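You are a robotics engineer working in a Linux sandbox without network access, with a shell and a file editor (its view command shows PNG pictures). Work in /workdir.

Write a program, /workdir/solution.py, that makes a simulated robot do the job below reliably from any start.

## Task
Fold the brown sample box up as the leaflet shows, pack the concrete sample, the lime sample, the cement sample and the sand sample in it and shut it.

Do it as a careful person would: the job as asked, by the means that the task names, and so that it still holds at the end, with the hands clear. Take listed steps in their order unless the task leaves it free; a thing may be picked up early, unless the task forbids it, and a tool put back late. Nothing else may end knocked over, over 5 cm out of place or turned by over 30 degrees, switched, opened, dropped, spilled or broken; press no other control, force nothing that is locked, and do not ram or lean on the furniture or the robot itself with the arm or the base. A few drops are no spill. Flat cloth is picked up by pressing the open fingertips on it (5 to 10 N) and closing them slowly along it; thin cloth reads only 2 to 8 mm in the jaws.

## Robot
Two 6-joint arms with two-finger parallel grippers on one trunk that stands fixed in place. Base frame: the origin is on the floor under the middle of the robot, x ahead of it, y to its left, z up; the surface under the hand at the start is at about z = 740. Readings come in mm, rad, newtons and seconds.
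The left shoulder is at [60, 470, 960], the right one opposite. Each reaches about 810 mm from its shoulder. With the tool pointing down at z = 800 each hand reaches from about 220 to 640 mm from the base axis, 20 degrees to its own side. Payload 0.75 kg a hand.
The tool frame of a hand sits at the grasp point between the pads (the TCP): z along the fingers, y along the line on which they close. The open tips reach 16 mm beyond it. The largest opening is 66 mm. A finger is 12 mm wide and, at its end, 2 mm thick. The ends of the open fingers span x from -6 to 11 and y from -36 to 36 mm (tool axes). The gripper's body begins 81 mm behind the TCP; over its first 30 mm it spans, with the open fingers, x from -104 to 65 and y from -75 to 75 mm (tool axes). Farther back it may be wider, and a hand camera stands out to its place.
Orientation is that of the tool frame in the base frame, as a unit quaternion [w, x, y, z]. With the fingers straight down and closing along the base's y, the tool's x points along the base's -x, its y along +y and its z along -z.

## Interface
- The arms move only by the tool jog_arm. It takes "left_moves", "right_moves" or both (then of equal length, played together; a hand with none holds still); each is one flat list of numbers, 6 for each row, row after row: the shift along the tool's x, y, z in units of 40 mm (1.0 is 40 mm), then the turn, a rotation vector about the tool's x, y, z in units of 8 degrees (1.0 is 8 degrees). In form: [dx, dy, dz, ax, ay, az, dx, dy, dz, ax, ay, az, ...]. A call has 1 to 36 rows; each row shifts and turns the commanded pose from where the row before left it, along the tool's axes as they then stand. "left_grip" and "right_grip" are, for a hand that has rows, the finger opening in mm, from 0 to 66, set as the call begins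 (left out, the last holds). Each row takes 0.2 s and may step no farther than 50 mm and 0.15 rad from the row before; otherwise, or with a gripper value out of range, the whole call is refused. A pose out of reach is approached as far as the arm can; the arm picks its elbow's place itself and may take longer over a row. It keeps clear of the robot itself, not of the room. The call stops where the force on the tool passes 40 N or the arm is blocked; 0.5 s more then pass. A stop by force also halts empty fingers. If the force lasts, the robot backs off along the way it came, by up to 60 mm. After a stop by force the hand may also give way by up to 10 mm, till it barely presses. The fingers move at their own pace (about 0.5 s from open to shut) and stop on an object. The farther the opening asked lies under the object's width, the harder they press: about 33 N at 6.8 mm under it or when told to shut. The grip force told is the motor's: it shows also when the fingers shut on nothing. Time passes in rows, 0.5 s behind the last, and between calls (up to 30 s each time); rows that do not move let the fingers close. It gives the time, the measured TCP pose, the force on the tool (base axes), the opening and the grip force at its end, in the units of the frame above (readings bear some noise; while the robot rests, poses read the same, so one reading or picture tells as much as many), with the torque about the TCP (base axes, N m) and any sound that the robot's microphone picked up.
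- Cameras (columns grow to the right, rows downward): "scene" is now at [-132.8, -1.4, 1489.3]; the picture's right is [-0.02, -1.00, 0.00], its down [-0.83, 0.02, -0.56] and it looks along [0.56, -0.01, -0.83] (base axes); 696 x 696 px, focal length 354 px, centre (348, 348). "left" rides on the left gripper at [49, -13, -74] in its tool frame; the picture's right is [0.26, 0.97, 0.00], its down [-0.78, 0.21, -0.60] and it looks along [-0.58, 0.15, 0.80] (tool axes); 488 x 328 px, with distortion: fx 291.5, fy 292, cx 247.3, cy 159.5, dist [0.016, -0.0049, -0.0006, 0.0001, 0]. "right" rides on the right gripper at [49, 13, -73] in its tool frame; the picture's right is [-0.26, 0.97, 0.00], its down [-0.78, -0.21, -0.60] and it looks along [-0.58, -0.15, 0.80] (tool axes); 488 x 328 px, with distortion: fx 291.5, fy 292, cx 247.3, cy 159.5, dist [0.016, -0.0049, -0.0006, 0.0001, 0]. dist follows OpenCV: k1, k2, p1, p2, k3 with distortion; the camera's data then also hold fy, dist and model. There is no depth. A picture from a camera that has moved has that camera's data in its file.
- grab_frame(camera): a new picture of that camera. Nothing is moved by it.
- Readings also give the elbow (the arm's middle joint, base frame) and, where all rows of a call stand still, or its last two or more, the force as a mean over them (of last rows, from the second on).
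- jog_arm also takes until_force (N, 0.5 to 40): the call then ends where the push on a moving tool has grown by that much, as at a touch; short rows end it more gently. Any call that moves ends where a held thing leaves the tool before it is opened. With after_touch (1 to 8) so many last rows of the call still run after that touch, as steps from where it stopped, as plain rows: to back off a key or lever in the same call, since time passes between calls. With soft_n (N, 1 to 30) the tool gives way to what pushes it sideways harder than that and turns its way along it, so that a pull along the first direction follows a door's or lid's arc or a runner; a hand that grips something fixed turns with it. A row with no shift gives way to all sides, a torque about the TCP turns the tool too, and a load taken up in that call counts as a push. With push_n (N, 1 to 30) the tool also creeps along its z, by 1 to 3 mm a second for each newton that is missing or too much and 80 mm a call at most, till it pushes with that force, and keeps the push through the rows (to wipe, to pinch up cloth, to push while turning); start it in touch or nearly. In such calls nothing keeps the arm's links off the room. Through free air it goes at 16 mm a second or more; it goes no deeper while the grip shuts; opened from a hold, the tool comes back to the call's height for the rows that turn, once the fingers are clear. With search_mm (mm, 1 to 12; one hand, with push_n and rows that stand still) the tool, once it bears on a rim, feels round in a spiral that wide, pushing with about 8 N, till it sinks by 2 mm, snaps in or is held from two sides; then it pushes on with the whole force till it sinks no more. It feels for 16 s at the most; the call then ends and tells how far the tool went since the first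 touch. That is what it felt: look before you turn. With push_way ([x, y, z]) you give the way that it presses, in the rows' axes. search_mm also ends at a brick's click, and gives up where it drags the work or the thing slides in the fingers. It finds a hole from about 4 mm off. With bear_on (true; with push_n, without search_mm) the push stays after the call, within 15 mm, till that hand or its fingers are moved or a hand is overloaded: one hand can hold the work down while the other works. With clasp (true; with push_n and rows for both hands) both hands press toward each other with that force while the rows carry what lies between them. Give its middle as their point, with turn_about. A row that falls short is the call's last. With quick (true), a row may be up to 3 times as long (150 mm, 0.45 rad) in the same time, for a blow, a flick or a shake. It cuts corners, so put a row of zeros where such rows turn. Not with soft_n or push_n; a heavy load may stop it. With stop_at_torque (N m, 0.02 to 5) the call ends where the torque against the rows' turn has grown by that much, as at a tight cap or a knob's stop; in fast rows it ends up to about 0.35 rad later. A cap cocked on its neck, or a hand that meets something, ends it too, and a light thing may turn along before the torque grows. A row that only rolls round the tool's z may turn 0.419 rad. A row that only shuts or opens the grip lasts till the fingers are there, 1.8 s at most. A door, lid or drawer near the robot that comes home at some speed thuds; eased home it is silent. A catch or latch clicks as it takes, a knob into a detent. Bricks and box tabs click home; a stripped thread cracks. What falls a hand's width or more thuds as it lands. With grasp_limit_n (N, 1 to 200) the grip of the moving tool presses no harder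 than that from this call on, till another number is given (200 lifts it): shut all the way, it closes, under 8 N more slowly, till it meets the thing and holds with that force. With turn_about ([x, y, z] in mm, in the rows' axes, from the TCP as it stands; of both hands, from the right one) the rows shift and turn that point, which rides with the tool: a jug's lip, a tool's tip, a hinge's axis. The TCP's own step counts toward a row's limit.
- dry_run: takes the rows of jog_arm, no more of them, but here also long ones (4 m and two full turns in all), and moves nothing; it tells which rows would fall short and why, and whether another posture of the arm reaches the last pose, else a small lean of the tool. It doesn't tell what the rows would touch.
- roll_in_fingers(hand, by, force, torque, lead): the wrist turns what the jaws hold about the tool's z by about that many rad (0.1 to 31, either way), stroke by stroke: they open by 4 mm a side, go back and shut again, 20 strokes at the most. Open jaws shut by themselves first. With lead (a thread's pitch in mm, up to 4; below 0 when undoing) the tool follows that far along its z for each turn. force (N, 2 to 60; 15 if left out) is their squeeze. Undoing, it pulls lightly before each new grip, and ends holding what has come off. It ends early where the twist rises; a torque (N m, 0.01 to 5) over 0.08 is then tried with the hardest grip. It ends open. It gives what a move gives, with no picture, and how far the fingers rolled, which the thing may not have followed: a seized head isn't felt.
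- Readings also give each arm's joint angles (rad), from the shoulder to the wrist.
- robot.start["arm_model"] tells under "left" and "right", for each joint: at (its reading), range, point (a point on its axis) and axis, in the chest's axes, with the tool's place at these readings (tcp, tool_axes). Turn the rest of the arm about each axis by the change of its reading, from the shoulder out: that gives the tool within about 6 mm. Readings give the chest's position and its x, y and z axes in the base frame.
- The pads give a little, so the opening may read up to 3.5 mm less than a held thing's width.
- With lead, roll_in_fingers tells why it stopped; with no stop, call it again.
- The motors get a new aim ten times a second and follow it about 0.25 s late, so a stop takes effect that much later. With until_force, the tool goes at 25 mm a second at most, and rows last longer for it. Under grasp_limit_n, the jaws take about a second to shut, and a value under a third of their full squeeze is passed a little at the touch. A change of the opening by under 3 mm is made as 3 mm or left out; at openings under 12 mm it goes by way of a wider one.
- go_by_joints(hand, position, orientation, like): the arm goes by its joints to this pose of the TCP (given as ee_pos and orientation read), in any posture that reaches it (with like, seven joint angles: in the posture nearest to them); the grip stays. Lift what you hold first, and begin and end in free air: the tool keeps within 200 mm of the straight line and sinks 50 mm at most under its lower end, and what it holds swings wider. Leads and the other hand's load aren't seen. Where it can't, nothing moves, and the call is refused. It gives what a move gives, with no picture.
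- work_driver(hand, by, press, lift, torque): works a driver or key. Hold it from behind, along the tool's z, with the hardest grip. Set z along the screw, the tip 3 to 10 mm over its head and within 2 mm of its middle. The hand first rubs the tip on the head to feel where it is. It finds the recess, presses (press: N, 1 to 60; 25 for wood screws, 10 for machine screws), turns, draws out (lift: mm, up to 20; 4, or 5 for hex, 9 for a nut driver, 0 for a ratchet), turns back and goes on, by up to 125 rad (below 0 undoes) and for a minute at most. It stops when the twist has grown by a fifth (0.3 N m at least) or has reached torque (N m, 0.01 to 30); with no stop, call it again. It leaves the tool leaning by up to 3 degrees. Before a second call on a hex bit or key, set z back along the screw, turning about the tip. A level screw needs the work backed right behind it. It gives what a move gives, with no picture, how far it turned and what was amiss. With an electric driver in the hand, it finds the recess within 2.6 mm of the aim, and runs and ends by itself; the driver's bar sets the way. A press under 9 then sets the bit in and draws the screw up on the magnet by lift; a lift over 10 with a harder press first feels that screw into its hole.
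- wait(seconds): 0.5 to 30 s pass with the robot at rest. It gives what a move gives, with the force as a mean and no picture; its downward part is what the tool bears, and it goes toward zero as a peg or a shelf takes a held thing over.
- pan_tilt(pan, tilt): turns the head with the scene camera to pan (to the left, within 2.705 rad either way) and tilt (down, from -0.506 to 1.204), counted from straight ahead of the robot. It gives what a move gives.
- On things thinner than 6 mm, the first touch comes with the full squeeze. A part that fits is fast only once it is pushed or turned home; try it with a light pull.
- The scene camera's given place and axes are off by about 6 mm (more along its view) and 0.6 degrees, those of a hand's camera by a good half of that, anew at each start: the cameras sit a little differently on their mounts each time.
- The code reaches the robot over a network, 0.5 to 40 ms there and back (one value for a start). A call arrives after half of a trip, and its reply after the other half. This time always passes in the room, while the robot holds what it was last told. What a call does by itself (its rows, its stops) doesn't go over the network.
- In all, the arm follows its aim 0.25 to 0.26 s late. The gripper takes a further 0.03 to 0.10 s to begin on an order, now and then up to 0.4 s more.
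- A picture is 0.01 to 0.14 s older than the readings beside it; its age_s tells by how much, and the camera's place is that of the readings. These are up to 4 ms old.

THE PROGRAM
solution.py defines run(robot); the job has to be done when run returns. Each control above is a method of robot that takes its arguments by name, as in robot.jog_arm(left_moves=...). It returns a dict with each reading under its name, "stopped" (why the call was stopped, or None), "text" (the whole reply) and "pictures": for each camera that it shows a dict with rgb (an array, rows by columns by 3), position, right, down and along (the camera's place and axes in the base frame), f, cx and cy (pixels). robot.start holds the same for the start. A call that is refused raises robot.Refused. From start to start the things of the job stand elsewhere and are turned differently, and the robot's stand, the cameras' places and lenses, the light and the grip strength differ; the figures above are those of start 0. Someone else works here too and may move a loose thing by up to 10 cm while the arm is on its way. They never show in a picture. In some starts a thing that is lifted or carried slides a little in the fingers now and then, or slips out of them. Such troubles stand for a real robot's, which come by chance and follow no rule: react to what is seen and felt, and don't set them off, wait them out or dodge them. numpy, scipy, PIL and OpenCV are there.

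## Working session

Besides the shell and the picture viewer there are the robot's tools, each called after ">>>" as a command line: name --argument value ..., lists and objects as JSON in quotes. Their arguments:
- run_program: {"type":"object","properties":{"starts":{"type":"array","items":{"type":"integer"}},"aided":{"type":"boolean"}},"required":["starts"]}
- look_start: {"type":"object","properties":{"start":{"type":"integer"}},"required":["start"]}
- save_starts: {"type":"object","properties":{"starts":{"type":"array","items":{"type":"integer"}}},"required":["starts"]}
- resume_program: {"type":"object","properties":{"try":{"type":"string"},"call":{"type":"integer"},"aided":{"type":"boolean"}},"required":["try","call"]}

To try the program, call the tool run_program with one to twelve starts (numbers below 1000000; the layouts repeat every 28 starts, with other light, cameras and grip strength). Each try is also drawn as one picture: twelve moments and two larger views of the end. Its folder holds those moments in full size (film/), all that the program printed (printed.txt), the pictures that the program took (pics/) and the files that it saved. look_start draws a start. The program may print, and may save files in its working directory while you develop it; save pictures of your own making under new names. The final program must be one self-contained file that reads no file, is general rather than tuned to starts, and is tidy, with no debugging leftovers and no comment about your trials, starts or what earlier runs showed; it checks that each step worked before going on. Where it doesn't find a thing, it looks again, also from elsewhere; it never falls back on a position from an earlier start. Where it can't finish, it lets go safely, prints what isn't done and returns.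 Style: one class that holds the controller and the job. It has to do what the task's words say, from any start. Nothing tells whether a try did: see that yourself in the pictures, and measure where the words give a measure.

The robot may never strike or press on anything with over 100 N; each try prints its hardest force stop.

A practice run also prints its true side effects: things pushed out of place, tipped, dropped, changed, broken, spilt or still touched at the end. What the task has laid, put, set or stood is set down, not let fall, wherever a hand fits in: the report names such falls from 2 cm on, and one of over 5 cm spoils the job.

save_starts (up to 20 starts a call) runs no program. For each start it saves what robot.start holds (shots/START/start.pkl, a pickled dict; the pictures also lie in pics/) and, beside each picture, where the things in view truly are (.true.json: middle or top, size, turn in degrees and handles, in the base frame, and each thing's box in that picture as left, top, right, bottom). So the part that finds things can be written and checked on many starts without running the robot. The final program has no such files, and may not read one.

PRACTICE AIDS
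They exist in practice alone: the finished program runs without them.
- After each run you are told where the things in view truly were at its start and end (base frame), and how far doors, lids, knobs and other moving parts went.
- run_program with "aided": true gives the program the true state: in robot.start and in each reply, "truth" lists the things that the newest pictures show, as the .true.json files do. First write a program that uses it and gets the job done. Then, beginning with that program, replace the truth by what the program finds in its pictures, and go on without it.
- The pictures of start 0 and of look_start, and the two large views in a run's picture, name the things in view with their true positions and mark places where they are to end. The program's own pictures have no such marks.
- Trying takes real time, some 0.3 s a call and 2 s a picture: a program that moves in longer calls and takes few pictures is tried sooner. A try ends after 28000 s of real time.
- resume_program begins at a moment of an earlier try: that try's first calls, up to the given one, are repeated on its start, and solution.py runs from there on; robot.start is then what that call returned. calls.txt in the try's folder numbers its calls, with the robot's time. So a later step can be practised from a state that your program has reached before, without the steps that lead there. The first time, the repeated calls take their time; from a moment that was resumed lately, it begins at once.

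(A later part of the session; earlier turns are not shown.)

>>> run_program --starts '[1000,1001,1002,1003,1004,1005,1006,1007,1008,1009,1010,1011]'

```text
start 1000: the program ran to its end; ended at 1374 s after 752 calls; force stops 0; side effects: none; picture: runs/092_start1000/film.png
truly, at the start (base frame, mm): brown sample box middle [385.0, 217.0, 741.0], turned 180.0 degrees; concrete sample middle [514.0, -182.0, 754.0], turned 33.0 degrees; brown sample box inside top [385.0, 215.0, 743.0], turned 180.0 degrees; lime sample middle [347.0, 489.0, 756.0], turned 49.0 degrees; cement sample middle [312.0, -201.0, 756.0], turned 2.0 degrees; sand sample middle [603.0, 438.0, 756.0], turned -104.0 degrees; brown sample box inner wall middle [385.0, 360.0, 741.0], turned to 0.0 degrees (shut 90.0, open 0.0); brown sample box wall top middle [385.0, 335.0, 741.0], turned to -0.0 degrees (shut 90.0, open 0.0); brown sample box front wall middle [385.0, 310.0, 741.0], turned to -0.0 degrees (shut 90.0, open 0.0); brown sample box lid flap middle [385.0, -48.0, 741.0], turned to 0.0 degrees (shut 90.0, open 0.0); brown sample box lid middle [385.0, 36.0, 741.0], turned to 0.0 degrees (shut 90.0, open 0.0); brown sample box right lid wing middle [282.0, 33.0, 741.0], turned to 0.0 degrees (shut 90.0, open 0.0); brown sample box right front ear middle [272.0, 313.0, 741.0], turned to -0.0 degrees (shut 90.0, open 0.0); brown sample box left front ear middle [498.0, 312.0, 741.0], turned to -0.0 degrees (shut 90.0, open 0.0); brown sample box left lid wing middle [488.0, 33.0, 741.0], turned to 0.0 degrees (shut 90.0, open 0.0); brown sample box back wall middle [385.0, 124.0, 741.0], turned to -0.0 degrees (shut 90.0, open 0.0)
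truly, at the end (base frame, mm): brown sample box inside top [387.0, 9.0, 743.0], turned -178.0 degrees; sand sample middle [424.0, 36.0, 759.0], turned 167.0 degrees
truly, parts that move: brown sample box inner wall turns from 90 (shut) to 0 (open) degrees: 0 at the start, -1.1 to 110.3 on the way, 88.5 at the end; brown sample box wall top turns from 90 (shut) to 0 (open) degrees: -0 at the start, -0.4 to 104 on the way, 90.6 at the end; brown sample box front wall turns from 90 (shut) to 0 (open) degrees: -0 at the start, -0.1 to 91.5 on the way, 89.3 at the end; brown sample box lid flap turns from 90 (shut) to 0 (open) degrees: 0 at the start, 0 to 113.5 on the way, 84 at the end; brown sample box lid turns from 90 (shut) to 0 (open) degrees: 0 at the start, -0.3 to 95.6 on the way, 95.4 at the end; brown sample box right lid wing turns from 90 (shut) to 0 (open) degrees: 0 at the start, 0 to 172 on the way, 98.9 at the end; brown sample box right front ear turns from 90 (shut) to 0 (open) degrees: -0 at the start, -7 to 153.1 on the way, 89.5 at the end; brown sample box left front ear turns from 90 (shut) to 0 (open) degrees: -0 at the start, -14.7 to 149 on the way, 89.5 at the end
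The box is folded, packed and shut.

start 1001: the program ran to its end; ended at 1473 s after 809 calls; force stops 0; side effects: none; picture: runs/092_start1001/film.png
truly, at the start (base frame, mm): brown sample box middle [486.0, -38.0, 741.0], turned 5.0 degrees; concrete sample middle [332.0, -233.0, 754.0], turned 55.0 degrees; brown sample box inside top [486.0, -36.0, 743.0], turned 5.0 degrees; lime sample middle [437.0, 333.0, 756.0], turned 59.0 degrees; cement sample middle [469.0, -311.0, 756.0], turned -119.0 degrees; sand sample middle [445.0, 489.0, 756.0], turned 105.0 degrees; brown sample box left front ear middle [382.0, -142.0, 741.0], turned to -0.0 degrees (shut 90.0, open 0.0); brown sample box left lid wing middle [367.0, 137.0, 741.0], turned to 0.0 degrees (shut 90.0, open 0.0); brown sample box left side middle [373.0, -47.0, 741.0], turned to 0.0 degrees (shut 90.0, open 0.0); brown sample box lid flap middle [463.0, 226.0, 741.0], turned to 0.0 degrees (shut 90.0, open 0.0); brown sample box lid middle [470.0, 143.0, 741.0], turned to 0.0 degrees (shut 90.0, open 0.0); brown sample box left back ear middle [366.0, 45.0, 741.0], turned to 0.0 degrees (shut 90.0, open 0.0); brown sample box front wall middle [494.0, -130.0, 741.0], turned to -0.0 degrees (shut 90.0, open 0.0); brown sample box back wall middle [478.0, 55.0, 741.0], turned to -0.0 degrees (shut 90.0, open 0.0); brown sample box wall top middle [496.0, -155.0, 741.0], turned to -0.0 degrees (shut 90.0, open 0.0); brown sample box inner wall middle [499.0, -180.0, 741.0], turned to 0.0 degrees (shut 90.0, open 0.0)
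truly, at the end (base frame, mm): brown sample box middle [395.0, -15.0, 741.0], turned -1.0 degrees; brown sample box inside top [395.0, -13.0, 743.0], turned -1.0 degrees
truly, parts that move: brown sample box left front ear turns from 90 (shut) to 0 (open) degrees: -0 at the start, -18.3 to 150.8 on the way, 89.5 at the end; brown sample box left lid wing turns from 90 (shut) to 0 (open) degrees: 0 at the start, 0 to 172 on the way, 98.7 at the end; brown sample box left side turns from 90 (shut) to 0 (open) degrees: 0 at the start, 0 to 142.4 on the way, 89.6 at the end; brown sample box lid flap turns from 90 (shut) to 0 (open) degrees: 0 at the start, 0 to 113.4 on the way, 84.3 at the end; brown sample box lid turns from 90 (shut) to 0 (open) degrees: 0 at the start, -0.3 to 95.2 on the way, 95.2 at the end; brown sample box left back ear turns from 90 (shut) to 0 (open) degrees: 0 at the start, -18.2 to 161.2 on the way, 91.5 at the end; brown sample box front wall turns from 90 (shut) to 0 (open) degrees: -0 at the start, -0.1 to 91.4 on the way, 89.3 at the end; brown sample box back wall turns from 90 (shut) to 0 (open) degrees: -0 at the start, -1.3 to 90.6 on the way, 87.3 at the end
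The box is folded, packed and shut.

start 1002: the program ran to its end; ended at 1347 s after 737 calls; force stops 0; side effects: none; picture: runs/092_start1002/film.png
truly, at the start (base frame, mm): brown sample box middle [446.0, 11.0, 741.0], turned -177.0 degrees; concrete sample middle [485.0, -363.0, 754.0], turned 53.0 degrees; brown sample box inside top [446.0, 9.0, 743.0], turned -177.0 degrees; lime sample middle [342.0, 417.0, 756.0], turned 142.0 degrees; cement sample middle [282.0, -216.0, 756.0], turned 132.0 degrees; sand sample middle [457.0, 371.0, 756.0], turned 5.0 degrees; brown sample box right back ear middle [338.0, -88.0, 741.0], turned to 0.0 degrees (shut 90.0, open 0.0); brown sample box right side middle [333.0, 4.0, 741.0], turned to 0.0 degrees (shut 90.0, open 0.0); brown sample box right lid wing middle [353.0, -179.0, 741.0], turned to 0.0 degrees (shut 90.0, open 0.0); brown sample box back wall middle [451.0, -82.0, 741.0], turned to -0.0 degrees (shut 90.0, open 0.0); brown sample box lid middle [456.0, -170.0, 741.0], turned to 0.0 degrees (shut 90.0, open 0.0); brown sample box right front ear middle [328.0, 100.0, 741.0], turned to -0.0 degrees (shut 90.0, open 0.0); brown sample box lid flap middle [461.0, -254.0, 741.0], turned to 0.0 degrees (shut 90.0, open 0.0); brown sample box front wall middle [441.0, 104.0, 741.0], turned to -0.0 degrees (shut 90.0, open 0.0); brown sample box left back ear middle [564.0, -75.0, 741.0], turned to 0.0 degrees (shut 90.0, open 0.0); brown sample box inner wall middle [438.0, 153.0, 741.0], turned to 0.0 degrees (shut 90.0, open 0.0)
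truly, at the end (base frame, mm): brown sample box inside top [396.0, 14.0, 743.0], turned -177.0 degrees; sand sample middle [433.0, 46.0, 759.0], turned -62.0 degrees
truly, parts that move: brown sample box right back ear turns from 90 (shut) to 0 (open) degrees: 0 at the start, -22 to 158.3 on the way, 90.5 at the end; brown sample box right side turns from 90 (shut) to 0 (open) degrees: 0 at the start, 0 to 143.8 on the way, 90.1 at the end; brown sample box right lid wing turns from 90 (shut) to 0 (open) degrees: 0 at the start, 0 to 172 on the way, 99.3 at the end; brown sample box back wall turns from 90 (shut) to 0 (open) degrees: -0 at the start, -0.2 to 90.6 on the way, 87.3 at the end; brown sample box lid turns from 90 (shut) to 0 (open) degrees: 0 at the start, -0.4 to 95.1 on the way, 95.1 at the end; brown sample box right front ear turns from 90 (shut) to 0 (open) degrees: -0 at the start, -22 to 153 on the way, 89.6 at the end; brown sample box lid flap turns from 90 (shut) to 0 (open) degrees: 0 at the start, 0 to 122.9 on the way, 84.5 at the end; brown sample box front wall turns from 90 (shut) to 0 (open) degrees: -0 at the start, -0.1 to 91 on the way, 89.3 at the end
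The box is folded, packed and shut.

start 1003: the program ran to its end; ended at 1390 s after 757 calls; force stops 0; side effects: none; picture: runs/092_start1003/film.png
truly, at the start (base frame, mm): brown sample box middle [472.0, 155.0, 741.0], turned -178.0 degrees; concrete sample middle [392.0, -210.0, 754.0], turned 92.0 degrees; brown sample box inside top [472.0, 153.0, 743.0], turned -178.0 degrees; lime sample middle [337.0, 407.0, 756.0], turned -136.0 degrees; cement sample middle [638.0, -105.0, 756.0], turned -81.0 degrees; sand sample middle [481.0, 453.0, 756.0], turned -165.0 degrees; brown sample box inner wall middle [466.0, 297.0, 741.0], turned to 0.0 degrees (shut 90.0, open 0.0); brown sample box wall top middle [467.0, 273.0, 741.0], turned to -0.0 degrees (shut 90.0, open 0.0); brown sample box front wall middle [468.0, 248.0, 741.0], turned to -0.0 degrees (shut 90.0, open 0.0); brown sample box right front ear middle [355.0, 246.0, 741.0], turned to -0.0 degrees (shut 90.0, open 0.0); brown sample box left front ear middle [581.0, 255.0, 741.0], turned to -0.0 degrees (shut 90.0, open 0.0); brown sample box right side middle [359.0, 150.0, 741.0], turned to 0.0 degrees (shut 90.0, open 0.0); brown sample box right lid wing middle [377.0, -33.0, 741.0], turned to 0.0 degrees (shut 90.0, open 0.0); brown sample box left side middle [585.0, 160.0, 741.0], turned to 0.0 degrees (shut 90.0, open 0.0); brown sample box right back ear middle [363.0, 58.0, 741.0], turned to 0.0 degrees (shut 90.0, open 0.0); brown sample box back wall middle [476.0, 62.0, 741.0], turned to -0.0 degrees (shut 90.0, open 0.0)
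truly, at the end (base frame, mm): brown sample box inside top [398.0, 10.0, 743.0], turned -178.0 degrees; sand sample middle [437.0, 34.0, 759.0], turned 103.0 degrees
truly, parts that move: brown sample box inner wall turns from 90 (shut) to 0 (open) degrees: 0 at the start, -1.5 to 108.6 on the way, 88.4 at the end; brown sample box wall top turns from 90 (shut) to 0 (open) degrees: -0 at the start, -0.1 to 99.4 on the way, 90.7 at the end; brown sample box front wall turns from 90 (shut) to 0 (open) degrees: -0 at the start, -0.1 to 91.3 on the way, 90.6 at the end; brown sample box right front ear turns from 90 (shut) to 0 (open) degrees: -0 at the start, -6.9 to 150.5 on the way, 89.5 at the end; brown sample box left front ear turns from 90 (shut) to 0 (open) degrees: -0 at the start, -27 to 151.5 on the way, 89.5 at the end; brown sample box right side turns from 90 (shut) to 0 (open) degrees: 0 at the start, 0 to 137.7 on the way, 89.7 at the end; brown sample box right lid wing turns from 90 (shut) to 0 (open) degrees: 0 at the start, 0 to 172 on the way, 99.8 at the end; brown sample box left side turns from 90 (shut) to 0 (open) degrees: 0 at the start, 0 to 145.6 on the way, 89.7 at the end
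The box is folded, packed and shut.

start 1004: the program ran to its end; ended at 1405 s after 757 calls; force stops 0; side effects: none; picture: runs/092_start1004/film.png
truly, at the start (base frame, mm): brown sample box middle [417.0, -46.0, 741.0], turned -171.0 degrees; concrete sample middle [316.0, -401.0, 754.0], turned 14.0 degrees; brown sample box inside top [417.0, -48.0, 743.0], turned -171.0 degrees; lime sample middle [371.0, 283.0, 756.0], turned 10.0 degrees; cement sample middle [496.0, -396.0, 756.0], turned 68.0 degrees; sand sample middle [476.0, 249.0, 756.0], turned -105.0 degrees; brown sample box inner wall middle [395.0, 95.0, 741.0], turned to 0.0 degrees (shut 90.0, open 0.0); brown sample box wall top middle [399.0, 71.0, 741.0], turned to -0.0 degrees (shut 90.0, open 0.0); brown sample box right lid wing middle [343.0, -244.0, 741.0], turned to 0.0 degrees (shut 90.0, open 0.0); brown sample box front wall middle [402.0, 46.0, 741.0], turned to -0.0 degrees (shut 90.0, open 0.0); brown sample box right front ear middle [290.0, 31.0, 741.0], turned to -0.0 degrees (shut 90.0, open 0.0); brown sample box lid middle [445.0, -225.0, 741.0], turned to 0.0 degrees (shut 90.0, open 0.0); brown sample box lid flap middle [458.0, -308.0, 741.0], turned to 0.0 degrees (shut 90.0, open 0.0); brown sample box right back ear middle [319.0, -155.0, 741.0], turned to 0.0 degrees (shut 90.0, open 0.0); brown sample box back wall middle [431.0, -138.0, 741.0], turned to -0.0 degrees (shut 90.0, open 0.0); brown sample box right side middle [305.0, -64.0, 741.0], turned to 0.0 degrees (shut 90.0, open 0.0)
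truly, at the end (base frame, mm): brown sample box inside top [400.0, 7.0, 743.0], turned -179.0 degrees; sand sample middle [432.0, 38.0, 759.0], turned -162.0 degrees
truly, parts that move: brown sample box inner wall turns from 90 (shut) to 0 (open) degrees: 0 at the start, -1.6 to 99.8 on the way, 86 at the end; brown sample box wall top turns from 90 (shut) to 0 (open) degrees: -0 at the start, -0 to 98.9 on the way, 93.1 at the end; brown sample box right lid wing turns from 90 (shut) to 0 (open) degrees: 0 at the start, 0 to 172 on the way, 100 at the end; brown sample box front wall turns from 90 (shut) to 0 (open) degrees: -0 at the start, -0.1 to 91.1 on the way, 89.3 at the end; brown sample box right front ear turns from 90 (shut) to 0 (open) degrees: -0 at the start, -21.8 to 148.6 on the way, 89.5 at the end; brown sample box lid turns from 90 (shut) to 0 (open) degrees: 0 at the start, -0.2 to 95.4 on the way, 95.4 at the end; brown sample box lid flap turns from 90 (shut) to 0 (open) degrees: 0 at the start, 0 to 122.9 on the way, 84.1 at the end; brown sample box right back ear turns from 90 (shut) to 0 (open) degrees: 0 at the start, -21.8 to 160.3 on the way, 87.5 at the end
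The box is folded, packed and shut.

start 1005: the program ran to its end; ended at 1394 s after 759 calls; force stops 0; side effects: none; picture: runs/092_start1005/film.png
truly, at the start (base frame, mm): brown sample box middle [490.0, 6.0, 741.0], turned -169.0 degrees; concrete sample middle [486.0, -451.0, 754.0], turned 35.0 degrees; brown sample box inside top [490.0, 4.0, 743.0], turned -169.0 degrees; lime sample middle [392.0, 237.0, 756.0], turned -159.0 degrees; cement sample middle [634.0, -409.0, 756.0], turned -121.0 degrees; sand sample middle [627.0, 245.0, 756.0], turned -162.0 degrees; brown sample box right front ear middle [361.0, 78.0, 741.0], turned to -0.0 degrees (shut 90.0, open 0.0); brown sample box inner wall middle [464.0, 146.0, 741.0], turned to 0.0 degrees (shut 90.0, open 0.0); brown sample box wall top middle [468.0, 122.0, 741.0], turned to -0.0 degrees (shut 90.0, open 0.0); brown sample box front wall middle [473.0, 97.0, 741.0], turned to -0.0 degrees (shut 90.0, open 0.0); brown sample box right lid wing middle [422.0, -194.0, 741.0], turned to 0.0 degrees (shut 90.0, open 0.0); brown sample box right side middle [379.0, -15.0, 741.0], turned to 0.0 degrees (shut 90.0, open 0.0); brown sample box right back ear middle [396.0, -106.0, 741.0], turned to 0.0 degrees (shut 90.0, open 0.0); brown sample box lid middle [523.0, -173.0, 741.0], turned to 0.0 degrees (shut 90.0, open 0.0); brown sample box lid flap middle [539.0, -255.0, 741.0], turned to 0.0 degrees (shut 90.0, open 0.0); brown sample box back wall middle [507.0, -86.0, 741.0], turned to -0.0 degrees (shut 90.0, open 0.0)
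truly, at the end (base frame, mm): brown sample box inside top [399.0, 8.0, 743.0], turned -179.0 degrees; sand sample middle [437.0, 39.0, 759.0], turned 123.0 degrees
truly, parts that move: brown sample box right front ear turns from 90 (shut) to 0 (open) degrees: -0 at the start, -21.3 to 147.6 on the way, 89.5 at the end; brown sample box inner wall turns from 90 (shut) to 0 (open) degrees: 0 at the start, -1.5 to 109.3 on the way, 88 at the end; brown sample box wall top turns from 90 (shut) to 0 (open) degrees: -0 at the start, -0 to 98.5 on the way, 91 at the end; brown sample box front wall turns from 90 (shut) to 0 (open) degrees: -0 at the start, -0.1 to 91.3 on the way, 89.3 at the end; brown sample box right lid wing turns from 90 (shut) to 0 (open) degrees: 0 at the start, 0 to 172 on the way, 99.9 at the end; brown sample box right side turns from 90 (shut) to 0 (open) degrees: 0 at the start, 0 to 143.5 on the way, 91 at the end; brown sample box right back ear turns from 90 (shut) to 0 (open) degrees: 0 at the start, -21.3 to 163 on the way, 92.6 at the end; brown sample box lid turns from 90 (shut) to 0 (open) degrees: 0 at the start, -0.4 to 95.5 on the way, 95.3 at the end
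The box is folded, packed and shut.

start 1006: the program ran to its end; ended at 1425 s after 797 calls; force stops 0; side effects: none; picture: runs/092_start1006/film.png
truly, at the start (base frame, mm): brown sample box middle [436.0, -29.0, 741.0], turned 34.0 degrees; concrete sample middle [516.0, -322.0, 754.0], turned 123.0 degrees; brown sample box inside top [435.0, -28.0, 743.0], turned 34.0 degrees; lime sample middle [426.0, 484.0, 756.0], turned -89.0 degrees; cement sample middle [317.0, -249.0, 756.0], turned 111.0 degrees; sand sample middle [515.0, 359.0, 756.0], turned 87.0 degrees; brown sample box left side middle [343.0, -93.0, 741.0], turned to 0.0 degrees (shut 90.0, open 0.0); brown sample box left front ear middle [396.0, -172.0, 741.0], turned to -0.0 degrees (shut 90.0, open 0.0); brown sample box left back ear middle [291.0, -16.0, 741.0], turned to 0.0 degrees (shut 90.0, open 0.0); brown sample box front wall middle [489.0, -107.0, 741.0], turned to -0.0 degrees (shut 90.0, open 0.0); brown sample box back wall middle [384.0, 48.0, 741.0], turned to -0.0 degrees (shut 90.0, open 0.0); brown sample box wall top middle [502.0, -127.0, 741.0], turned to -0.0 degrees (shut 90.0, open 0.0); brown sample box right lid wing middle [419.0, 181.0, 741.0], turned to 0.0 degrees (shut 90.0, open 0.0); brown sample box lid flap middle [288.0, 190.0, 741.0], turned to 0.0 degrees (shut 90.0, open 0.0); brown sample box lid middle [335.0, 121.0, 741.0], turned to -0.0 degrees (shut 90.0, open 0.0); brown sample box inner wall middle [516.0, -147.0, 741.0], turned to 0.0 degrees (shut 90.0, open 0.0)
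truly, at the end (base frame, mm): brown sample box middle [390.0, -14.0, 741.0], turned 0.0 degrees
truly, parts that move: brown sample box left side turns from 90 (shut) to 0 (open) degrees: 0 at the start, 0 to 137.9 on the way, 89.7 at the end; brown sample box left front ear turns from 90 (shut) to 0 (open) degrees: -0 at the start, -7.4 to 146.8 on the way, 89.5 at the end; brown sample box left back ear turns from 90 (shut) to 0 (open) degrees: 0 at the start, -7.4 to 158.1 on the way, 90.1 at the end; brown sample box front wall turns from 90 (shut) to 0 (open) degrees: -0 at the start, -0.1 to 91.5 on the way, 89.3 at the end; brown sample box back wall turns from 90 (shut) to 0 (open) degrees: -0 at the start, -1.6 to 90.6 on the way, 87.3 at the end; brown sample box wall top turns from 90 (shut) to 0 (open) degrees: -0 at the start, -0 to 99.6 on the way, 90.9 at the end; brown sample box right lid wing turns from 90 (shut) to 0 (open) degrees: 0 at the start, 0 to 172 on the way, 100.5 at the end; brown sample box lid flap turns from 90 (shut) to 0 (open) degrees: 0 at the start, 0 to 121.8 on the way, 84 at the end
The box is folded, packed and shut.

start 1007: the program ran to its end; ended at 1461 s after 818 calls; force stops 0; side effects: none; picture: runs/092_start1007/film.png
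truly, at the start (base frame, mm): brown sample box middle [454.0, -43.0, 741.0], turned 164.0 degrees; concrete sample middle [330.0, -378.0, 754.0], turned -119.0 degrees; brown sample box inside top [453.0, -44.0, 743.0], turned 164.0 degrees; lime sample middle [494.0, 184.0, 756.0], turned -157.0 degrees; cement sample middle [511.0, -378.0, 756.0], turned -72.0 degrees; sand sample middle [662.0, 270.0, 756.0], turned -120.0 degrees; brown sample box lid middle [404.0, -217.0, 741.0], turned to 0.0 degrees (shut 90.0, open 0.0); brown sample box lid flap middle [381.0, -297.0, 741.0], turned to 0.0 degrees (shut 90.0, open 0.0); brown sample box left lid wing middle [502.0, -248.0, 741.0], turned to 0.0 degrees (shut 90.0, open 0.0); brown sample box right lid wing middle [304.0, -191.0, 741.0], turned to 0.0 degrees (shut 90.0, open 0.0); brown sample box back wall middle [428.0, -132.0, 741.0], turned to -0.0 degrees (shut 90.0, open 0.0); brown sample box left back ear middle [537.0, -163.0, 741.0], turned to 0.0 degrees (shut 90.0, open 0.0); brown sample box right back ear middle [320.0, -101.0, 741.0], turned to 0.0 degrees (shut 90.0, open 0.0); brown sample box left side middle [563.0, -74.0, 741.0], turned to 0.0 degrees (shut 90.0, open 0.0); brown sample box right side middle [345.0, -12.0, 741.0], turned to 0.0 degrees (shut 90.0, open 0.0); brown sample box front wall middle [480.0, 47.0, 741.0], turned to -0.0 degrees (shut 90.0, open 0.0)
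truly, at the end (base frame, mm): brown sample box inside top [396.0, 11.0, 743.0], turned -178.0 degrees; sand sample middle [428.0, 38.0, 759.0], turned 167.0 degrees
truly, parts that move: brown sample box lid turns from 90 (shut) to 0 (open) degrees: 0 at the start, -0.5 to 95.6 on the way, 95.4 at the end; brown sample box lid flap turns from 90 (shut) to 0 (open) degrees: 0 at the start, 0 to 118.7 on the way, 84 at the end; brown sample box left lid wing turns from 90 (shut) to 0 (open) degrees: 0 at the start, 0 to 156.3 on the way, 91.7 at the end; brown sample box right lid wing turns from 90 (shut) to 0 (open) degrees: 0 at the start, 0 to 172 on the way, 98.2 at the end; brown sample box back wall turns from 90 (shut) to 0 (open) degrees: -0 at the start, -1 to 90.6 on the way, 87.3 at the end; brown sample box left back ear turns from 90 (shut) to 0 (open) degrees: 0 at the start, -13.4 to 156.1 on the way, 90.1 at the end; brown sample box right back ear turns from 90 (shut) to 0 (open) degrees: 0 at the start, -5.8 to 159.6 on the way, 89.5 at the end; brown sample box left side turns from 90 (shut) to 0 (open) degrees: 0 at the start, 0 to 140.8 on the way, 89.7 at the end
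The box is folded, packed and shut.

start 1008: the program ran to its end; ended at 1380 s after 773 calls; force stops 0; side effects: none; picture: runs/092_start1008/film.png
truly, at the start (base frame, mm): brown sample box middle [389.0, -81.0, 741.0], turned -6.0 degrees; concrete sample middle [363.0, -315.0, 754.0], turned 24.0 degrees; brown sample box inside top [390.0, -79.0, 743.0], turned -6.0 degrees; lime sample middle [431.0, 248.0, 756.0], turned 72.0 degrees; cement sample middle [579.0, -413.0, 756.0], turned -174.0 degrees; sand sample middle [308.0, 218.0, 756.0], turned -118.0 degrees; brown sample box inner wall middle [375.0, -223.0, 741.0], turned to 0.0 degrees (shut 90.0, open 0.0); brown sample box right front ear middle [492.0, -187.0, 741.0], turned to -0.0 degrees (shut 90.0, open 0.0); brown sample box wall top middle [378.0, -198.0, 741.0], turned to -0.0 degrees (shut 90.0, open 0.0); brown sample box front wall middle [380.0, -174.0, 741.0], turned to -0.0 degrees (shut 90.0, open 0.0); brown sample box left lid wing middle [305.0, 113.0, 741.0], turned to 0.0 degrees (shut 90.0, open 0.0); brown sample box left back ear middle [286.0, 23.0, 741.0], turned to 0.0 degrees (shut 90.0, open 0.0); brown sample box lid middle [407.0, 100.0, 741.0], turned to 0.0 degrees (shut 90.0, open 0.0); brown sample box back wall middle [399.0, 12.0, 741.0], turned to -0.0 degrees (shut 90.0, open 0.0); brown sample box right side middle [502.0, -92.0, 741.0], turned to 0.0 degrees (shut 90.0, open 0.0); brown sample box left front ear middle [268.0, -164.0, 741.0], turned to -0.0 degrees (shut 90.0, open 0.0)
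truly, at the end (base frame, mm): brown sample box middle [409.0, -16.0, 741.0], turned -1.0 degrees
truly, parts that move: brown sample box inner wall turns from 90 (shut) to 0 (open) degrees: 0 at the start, -1.4 to 108.7 on the way, 85.3 at the end; brown sample box right front ear turns from 90 (shut) to 0 (open) degrees: -0 at the start, -23.5 to 148.8 on the way, 89.5 at the end; brown sample box wall top turns from 90 (shut) to 0 (open) degrees: -0 at the start, -0 to 103.9 on the way, 93.7 at the end; brown sample box front wall turns from 90 (shut) to 0 (open) degrees: -0 at the start, -0.1 to 91.2 on the way, 89.3 at the end; brown sample box left lid wing turns from 90 (shut) to 0 (open) degrees: 0 at the start, 0 to 172 on the way, 99.9 at the end; brown sample box left back ear turns from 90 (shut) to 0 (open) degrees: 0 at the start, -17.5 to 162.6 on the way, 93.1 at the end; brown sample box lid turns from 90 (shut) to 0 (open) degrees: 0 at the start, -0.3 to 95.6 on the way, 94.1 at the end; brown sample box back wall turns from 90 (shut) to 0 (open) degrees: -0 at the start, -1.4 to 90.7 on the way, 87.2 at the end
The box is folded, packed and shut.

start 1009: the program ran to its end; ended at 1460 s after 826 calls; force stops 0; side effects: none; picture: runs/092_start1009/film.png
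truly, at the start (base frame, mm): brown sample box middle [339.0, 13.0, 741.0], turned -172.0 degrees; concrete sample middle [426.0, -399.0, 754.0], turned -64.0 degrees; brown sample box inside top [339.0, 11.0, 743.0], turned -172.0 degrees; lime sample middle [482.0, 200.0, 756.0], turned 79.0 degrees; cement sample middle [499.0, -310.0, 756.0], turned 121.0 degrees; sand sample middle [489.0, 318.0, 756.0], turned -123.0 degrees; brown sample box back wall middle [352.0, -79.0, 741.0], turned to -0.0 degrees (shut 90.0, open 0.0); brown sample box lid middle [364.0, -167.0, 741.0], turned to 0.0 degrees (shut 90.0, open 0.0); brown sample box right lid wing middle [262.0, -184.0, 741.0], turned to 0.0 degrees (shut 90.0, open 0.0); brown sample box right back ear middle [240.0, -95.0, 741.0], turned to 0.0 degrees (shut 90.0, open 0.0); brown sample box lid flap middle [376.0, -249.0, 741.0], turned to 0.0 degrees (shut 90.0, open 0.0); brown sample box left lid wing middle [467.0, -155.0, 741.0], turned to 0.0 degrees (shut 90.0, open 0.0); brown sample box front wall middle [326.0, 105.0, 741.0], turned to -0.0 degrees (shut 90.0, open 0.0); brown sample box left back ear middle [464.0, -63.0, 741.0], turned to 0.0 degrees (shut 90.0, open 0.0); brown sample box wall top middle [322.0, 130.0, 741.0], turned to -0.0 degrees (shut 90.0, open 0.0); brown sample box right front ear middle [214.0, 92.0, 741.0], turned to -0.0 degrees (shut 90.0, open 0.0)
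truly, at the end (base frame, mm): brown sample box inside top [374.0, 13.0, 743.0], turned -177.0 degrees; sand sample middle [409.0, 41.0, 759.0], turned -38.0 degrees
truly, parts that move: brown sample box back wall turns from 90 (shut) to 0 (open) degrees: -0 at the start, -1.8 to 90.6 on the way, 87.3 at the end; brown sample box lid turns from 90 (shut) to 0 (open) degrees: 0 at the start, -0.6 to 95.6 on the way, 95 at the end; brown sample box right lid wing turns from 90 (shut) to 0 (open) degrees: 0 at the start, 0 to 172 on the way, 98 at the end; brown sample box right back ear turns from 90 (shut) to 0 (open) degrees: 0 at the start, -12.9 to 159.4 on the way, 89.3 at the end; brown sample box lid flap turns from 90 (shut) to 0 (open) degrees: 0 at the start, 0 to 122 on the way, 83.8 at the end; brown sample box left lid wing turns from 90 (shut) to 0 (open) degrees: 0 at the start, 0 to 172 on the way, 99.5 at the end; brown sample box front wall turns from 90 (shut) to 0 (open) degrees: -0 at the start, -0.1 to 91.8 on the way, 89.3 at the end; brown sample box left back ear turns from 90 (shut) to 0 (open) degrees: 0 at the start, -10.8 to 160.7 on the way, 89.1 at the end
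The box is folded, packed and shut.

start 1010: the program ran to its end; ended at 1398 s after 777 calls; force stops 0; side effects: none; picture: runs/092_start1010/film.png
truly, at the start (base frame, mm): brown sample box middle [463.0, -75.0, 741.0], turned 40.0 degrees; concrete sample middle [290.0, -285.0, 754.0], turned 80.0 degrees; brown sample box inside top [462.0, -74.0, 743.0], turned 40.0 degrees; lime sample middle [488.0, 213.0, 756.0], turned -27.0 degrees; cement sample middle [478.0, -320.0, 756.0], turned 76.0 degrees; sand sample middle [658.0, 345.0, 756.0], turned 80.0 degrees; brown sample box lid flap middle [292.0, 128.0, 741.0], turned to 0.0 degrees (shut 90.0, open 0.0); brown sample box lid middle [346.0, 64.0, 741.0], turned to 0.0 degrees (shut 90.0, open 0.0); brown sample box right lid wing middle [423.0, 132.0, 741.0], turned to 0.0 degrees (shut 90.0, open 0.0); brown sample box left side middle [376.0, -148.0, 741.0], turned to 0.0 degrees (shut 90.0, open 0.0); brown sample box left lid wing middle [265.0, -1.0, 741.0], turned to 0.0 degrees (shut 90.0, open 0.0); brown sample box left back ear middle [317.0, -77.0, 741.0], turned to 0.0 degrees (shut 90.0, open 0.0); brown sample box back wall middle [403.0, -4.0, 741.0], turned to -0.0 degrees (shut 90.0, open 0.0); brown sample box right back ear middle [489.0, 69.0, 741.0], turned to 0.0 degrees (shut 90.0, open 0.0); brown sample box left front ear middle [438.0, -221.0, 741.0], turned to -0.0 degrees (shut 90.0, open 0.0); brown sample box front wall middle [523.0, -146.0, 741.0], turned to -0.0 degrees (shut 90.0, open 0.0)
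truly, at the end (base frame, mm): brown sample box middle [401.0, -18.0, 741.0], turned -4.0 degrees; brown sample box inside top [401.0, -17.0, 743.0], turned -4.0 degrees
truly, parts that move: brown sample box lid flap turns from 90 (shut) to 0 (open) degrees: 0 at the start, 0 to 122.1 on the way, 84 at the end; brown sample box lid turns from 90 (shut) to 0 (open) degrees: 0 at the start, -0.4 to 95.6 on the way, 95 at the end; brown sample box right lid wing turns from 90 (shut) to 0 (open) degrees: 0 at the start, 0 to 166.1 on the way, 95.4 at the end; brown sample box left side turns from 90 (shut) to 0 (open) degrees: 0 at the start, 0 to 143.1 on the way, 89.7 at the end; brown sample box left lid wing turns from 90 (shut) to 0 (open) degrees: 0 at the start, 0 to 172 on the way, 98.6 at the end; brown sample box left back ear turns from 90 (shut) to 0 (open) degrees: 0 at the start, -20 to 160.8 on the way, 91.5 at the end; brown sample box back wall turns from 90 (shut) to 0 (open) degrees: -0 at the start, -0.9 to 90.6 on the way, 87.3 at the end; brown sample box right back ear turns from 90 (shut) to 0 (open) degrees: 0 at the start, -27.4 to 156.9 on the way, 90.9 at the end
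The box is folded, packed and shut.

start 1011: the program ran to its end; ended at 1350 s after 744 calls; force stops 0; side effects: none; picture: runs/092_start1011/film.png
truly, at the start (base frame, mm): brown sample box middle [410.0, 126.0, 741.0], turned -149.0 degrees; concrete sample middle [289.0, -191.0, 754.0], turned 178.0 degrees; brown sample box inside top [411.0, 125.0, 743.0], turned -149.0 degrees; lime sample middle [366.0, 386.0, 756.0], turned 123.0 degrees; cement sample middle [435.0, -220.0, 756.0], turned 62.0 degrees; sand sample middle [559.0, 485.0, 756.0], turned -28.0 degrees; brown sample box right back ear middle [362.0, -12.0, 741.0], turned to 0.0 degrees (shut 90.0, open 0.0); brown sample box right lid wing middle [418.0, -85.0, 741.0], turned to 0.0 degrees (shut 90.0, open 0.0); brown sample box inner wall middle [336.0, 248.0, 741.0], turned to 0.0 degrees (shut 90.0, open 0.0); brown sample box wall top middle [348.0, 227.0, 741.0], turned to -0.0 degrees (shut 90.0, open 0.0); brown sample box left front ear middle [457.0, 266.0, 741.0], turned to -0.0 degrees (shut 90.0, open 0.0); brown sample box right side middle [313.0, 67.0, 741.0], turned to 0.0 degrees (shut 90.0, open 0.0); brown sample box front wall middle [361.0, 206.0, 741.0], turned to -0.0 degrees (shut 90.0, open 0.0); brown sample box back wall middle [459.0, 46.0, 741.0], turned to -0.0 degrees (shut 90.0, open 0.0); brown sample box lid middle [504.0, -29.0, 741.0], turned to 0.0 degrees (shut 90.0, open 0.0); brown sample box lid flap middle [548.0, -100.0, 741.0], turned to 0.0 degrees (shut 90.0, open 0.0)
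truly, at the end (base frame, mm): brown sample box inside top [394.0, 6.0, 743.0], turned -178.0 degrees; sand sample middle [432.0, 35.0, 759.0], turned -118.0 degrees
truly, parts that move: brown sample box right back ear turns from 90 (shut) to 0 (open) degrees: 0 at the start, -24.1 to 159.5 on the way, 87.5 at the end; brown sample box right lid wing turns from 90 (shut) to 0 (open) degrees: 0 at the start, 0 to 172 on the way, 99.5 at the end; brown sample box inner wall turns from 90 (shut) to 0 (open) degrees: 0 at the start, -1.5 to 108.6 on the way, 87.5 at the end; brown sample box wall top turns from 90 (shut) to 0 (open) degrees: -0 at the start, -0 to 98.5 on the way, 91.6 at the end; brown sample box left front ear turns from 90 (shut) to 0 (open) degrees: -0 at the start, -12.5 to 145.7 on the way, 89.5 at the end; brown sample box right side turns from 90 (shut) to 0 (open) degrees: 0 at the start, 0 to 144.6 on the way, 89.8 at the end; brown sample box front wall turns from 90 (shut) to 0 (open) degrees: -0 at the start, -0.1 to 91.1 on the way, 89.3 at the end; brown sample box back wall turns from 90 (shut) to 0 (open) degrees: -0 at the start, -0.3 to 90.6 on the way, 87.3 at the end
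The box is folded, packed and shut.
```

```bash
cd /workdir && ls runs/092_start1000/film | head -20; python3 -c "
import cv2; print(cv2.imread('runs/092_start1000/film.png').shape)"; grep -l "left the tool" runs/092_*/calls.txt; head -5 runs/092_start1000/calls.txt | cut -c1-200
```

```text
00_0s.png
01_339s.png
02_707s.png
03_900s.png
04_1010s.png
05_1079s.png
06_1118s.png
07_1204s.png
08_1269s.png
09_1277s.png
10_1317s.png
11_1374s.png
(1000, 1280, 3)
1 4.8 s jog_arm
2 5.8 s pan_tilt
3 5.8 s grab_frame
4 9.4 s jog_arm
5 10.4 s wait
```

View /workdir/runs/092_start1009/film.png

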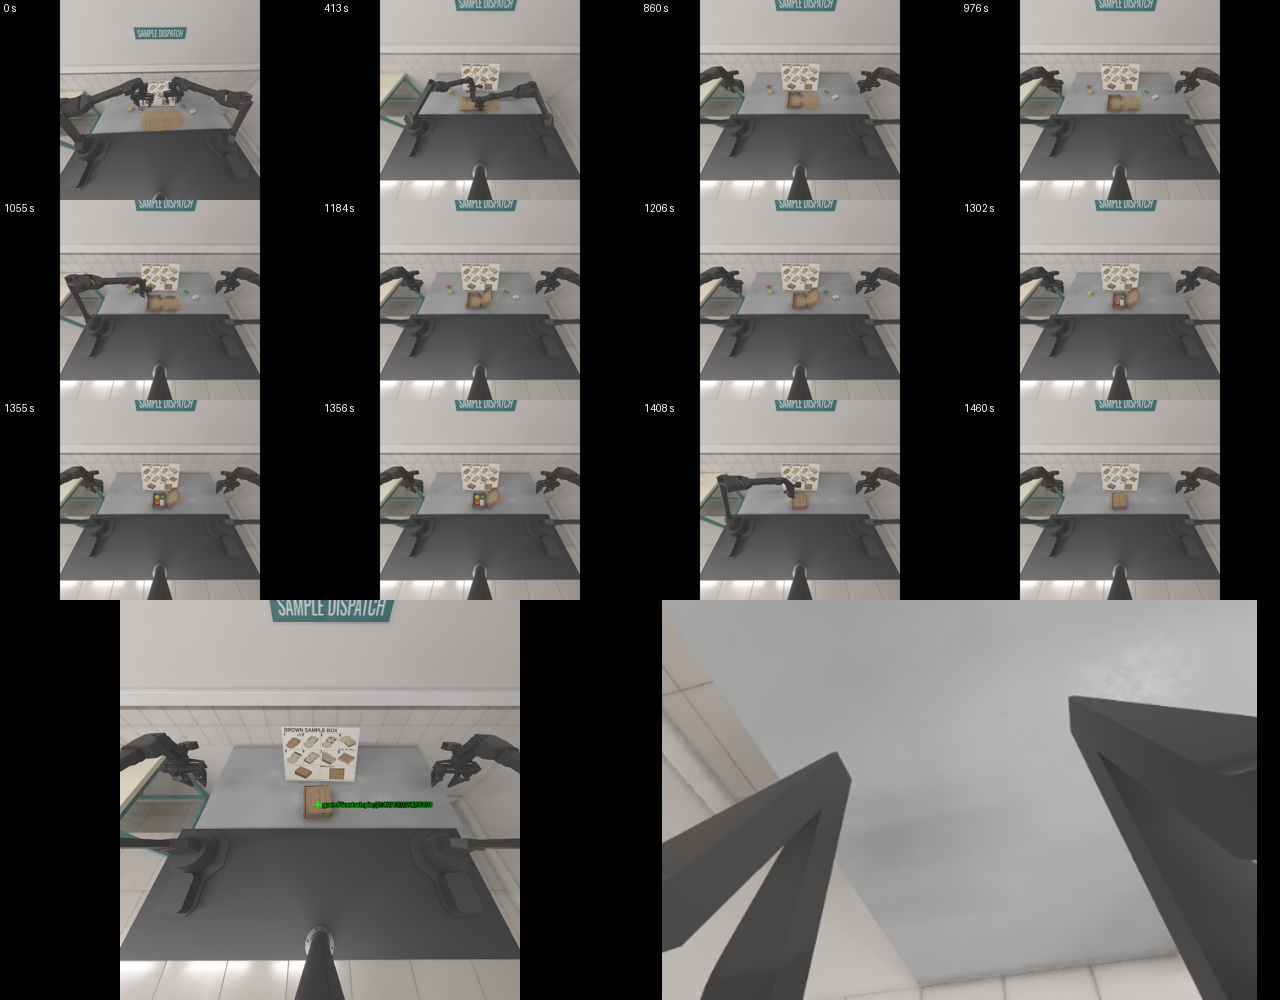

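```bash
cd /workdir && ls runs/092_start1000/pics | tail -8; ls runs/092_start1000/pics | wc -l; cat > tmp/ends.py <<'E'
import cv2,glob,sys,numpy as np
tiles=[]
for run in sorted(glob.glob(f'runs/{sys.argv[1]}_*')):
    F=sorted(glob.glob(run+'/film/*.png')); I=[cv2.imread(f) for f in F]
    def red(im):
        c=im[300:390,300:400].astype(int); b,g,r=c[...,0],c[...,1],c[...,2]
        return min(((r>1.8*g)&(r>90)).sum(),((g>1.6*b)&(r>1.6*b)&(g>.8*r)&(g>100)).sum(),((g>1.25*r)&(g>1.15*b)).sum())
    k=max(range(len(I)-5,len(I)),key=lambda i:red(I[i]))
    a=cv2.resize(I[k][290:410,290:410],(240,240),interpolation=cv2.INTER_CUBIC)
    b=cv2.resize(I[-1][200:420,238:458],(240,240),interpolation=cv2.INTER_CUBIC)
    t=np.hstack([a,b]); cv2.putText(t,run.split('start')[1],(4,16),0,.6,(0,0,255),2); tiles.append(t)
while len(tiles)%3: tiles.append(tiles[0]*0)
cv2.imwrite('tmp/m.png',np.vstack([np.hstack(tiles[i:i+3]) for i in range(0,len(tiles),3)]))
E
python3 tmp/ends.py 092
```

```text
768_scene.json
768_scene.png
770_scene.json
770_scene.png
783_scene.json
783_scene.png
786_right.json
786_right.png
284
```

View /workdir/tmp/m.png

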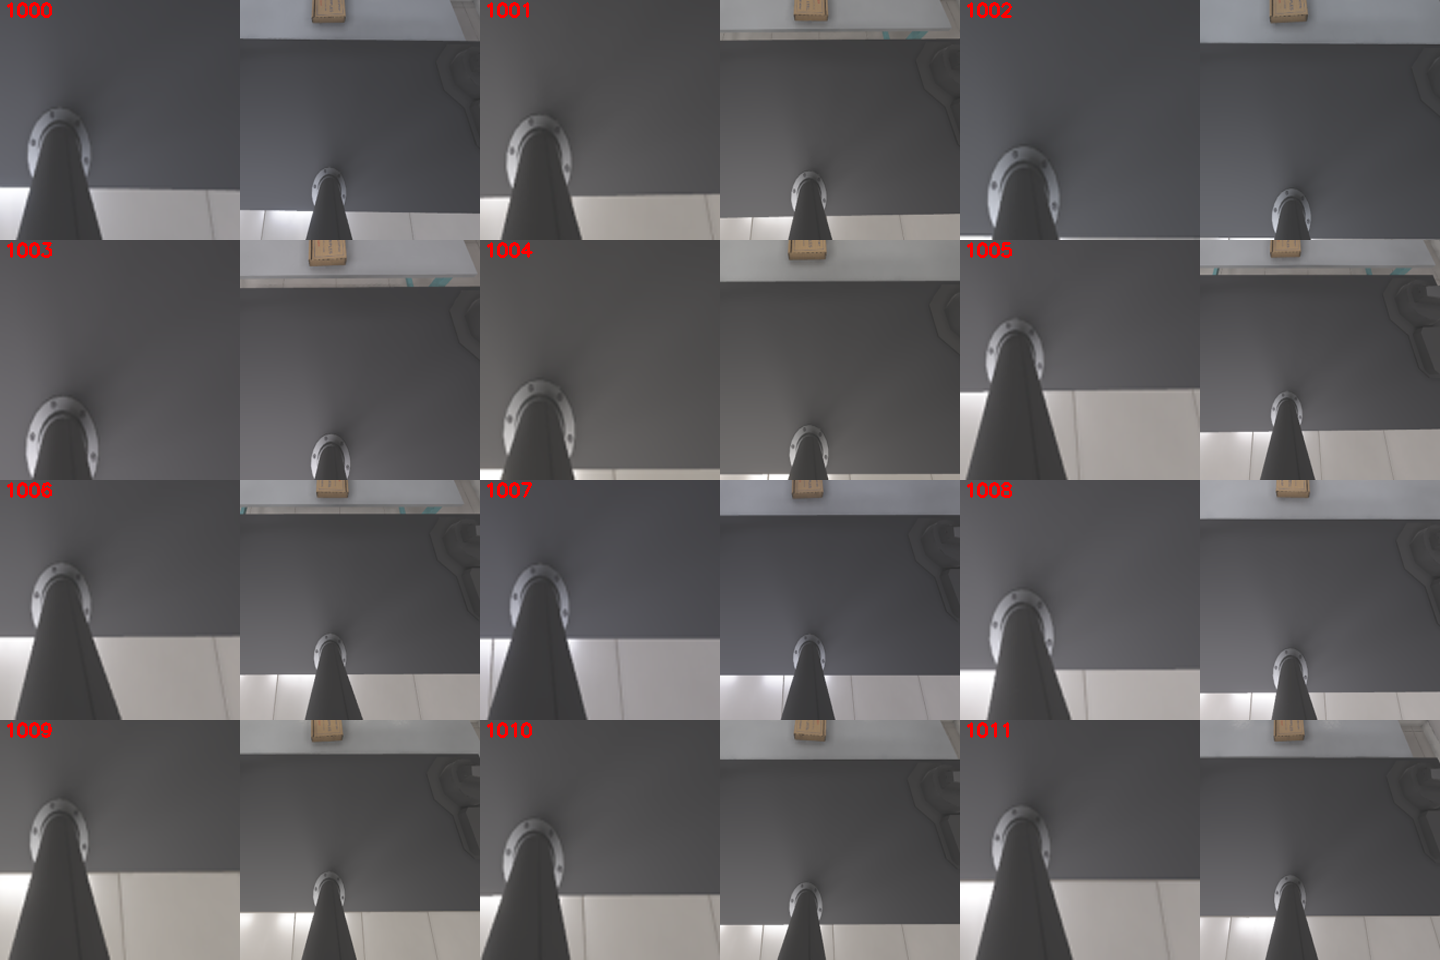

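```bash
cd /workdir && cat > tmp/ends.py <<'E'
import cv2,glob,sys,numpy as np
tiles=[]
for run in sorted(glob.glob(f'runs/{sys.argv[1]}_*')):
    key=lambda f:int(f.split('/')[-1].split('_')[0])
    F=sorted(glob.glob(run+'/pics/*_scene.png'),key=key)[-30:]; I=[cv2.imread(f) for f in F]
    H=sorted(glob.glob(run+'/pics/*_left.png')+glob.glob(run+'/pics/*_right.png'),key=key)
    def red(im):
        c=im[310:390,315:380].astype(int); b,g,r=c[...,0],c[...,1],c[...,2]
        return min(((r>1.8*g)&(r>90)).sum(),((g>1.9*b)&(r>1.9*b)&(g>.8*r)&(g>100)).sum(),((g>1.25*r)&(g>1.15*b)).sum())
    k=max(range(len(I)),key=lambda i:red(I[i]))
    a=cv2.resize(I[k][290:410,290:410],(220,220),interpolation=cv2.INTER_CUBIC)
    b=cv2.resize(I[-1][200:420,200:500],(300,220),interpolation=cv2.INTER_CUBIC)
    c=cv2.resize(cv2.imread(H[-1])[:240,110:380],(248,220))
    t=np.hstack([a,b,c]); cv2.putText(t,run.split('start')[1],(4,16),0,.6,(0,0,255),2); tiles.append(t)
while len(tiles)%2: tiles.append(tiles[0]*0)
cv2.imwrite('tmp/m.png',np.vstack([np.hstack(tiles[i:i+2]) for i in range(0,len(tiles),2)]))
E
python3 tmp/ends.py 092; for r in runs/092_*; do echo -n "$r: go_by_joints $(grep -c go_by $r/calls.txt) | "; done
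```

```text
runs/092_start1000: go_by_joints 2 | runs/092_start1001: go_by_joints 2 | runs/092_start1002: go_by_joints 2 | runs/092_start1003: go_by_joints 2 | runs/092_start1004: go_by_joints 2 | runs/092_start1005: go_by_joints 2 | runs/092_start1006: go_by_joints 2 | runs/092_start1007: go_by_joints 2 | runs/092_start1008: go_by_joints 2 | runs/092_start1009: go_by_joints 4 | runs/092_start1010: go_by_joints 2 | runs/092_start1011: go_by_joints 2 | 
```

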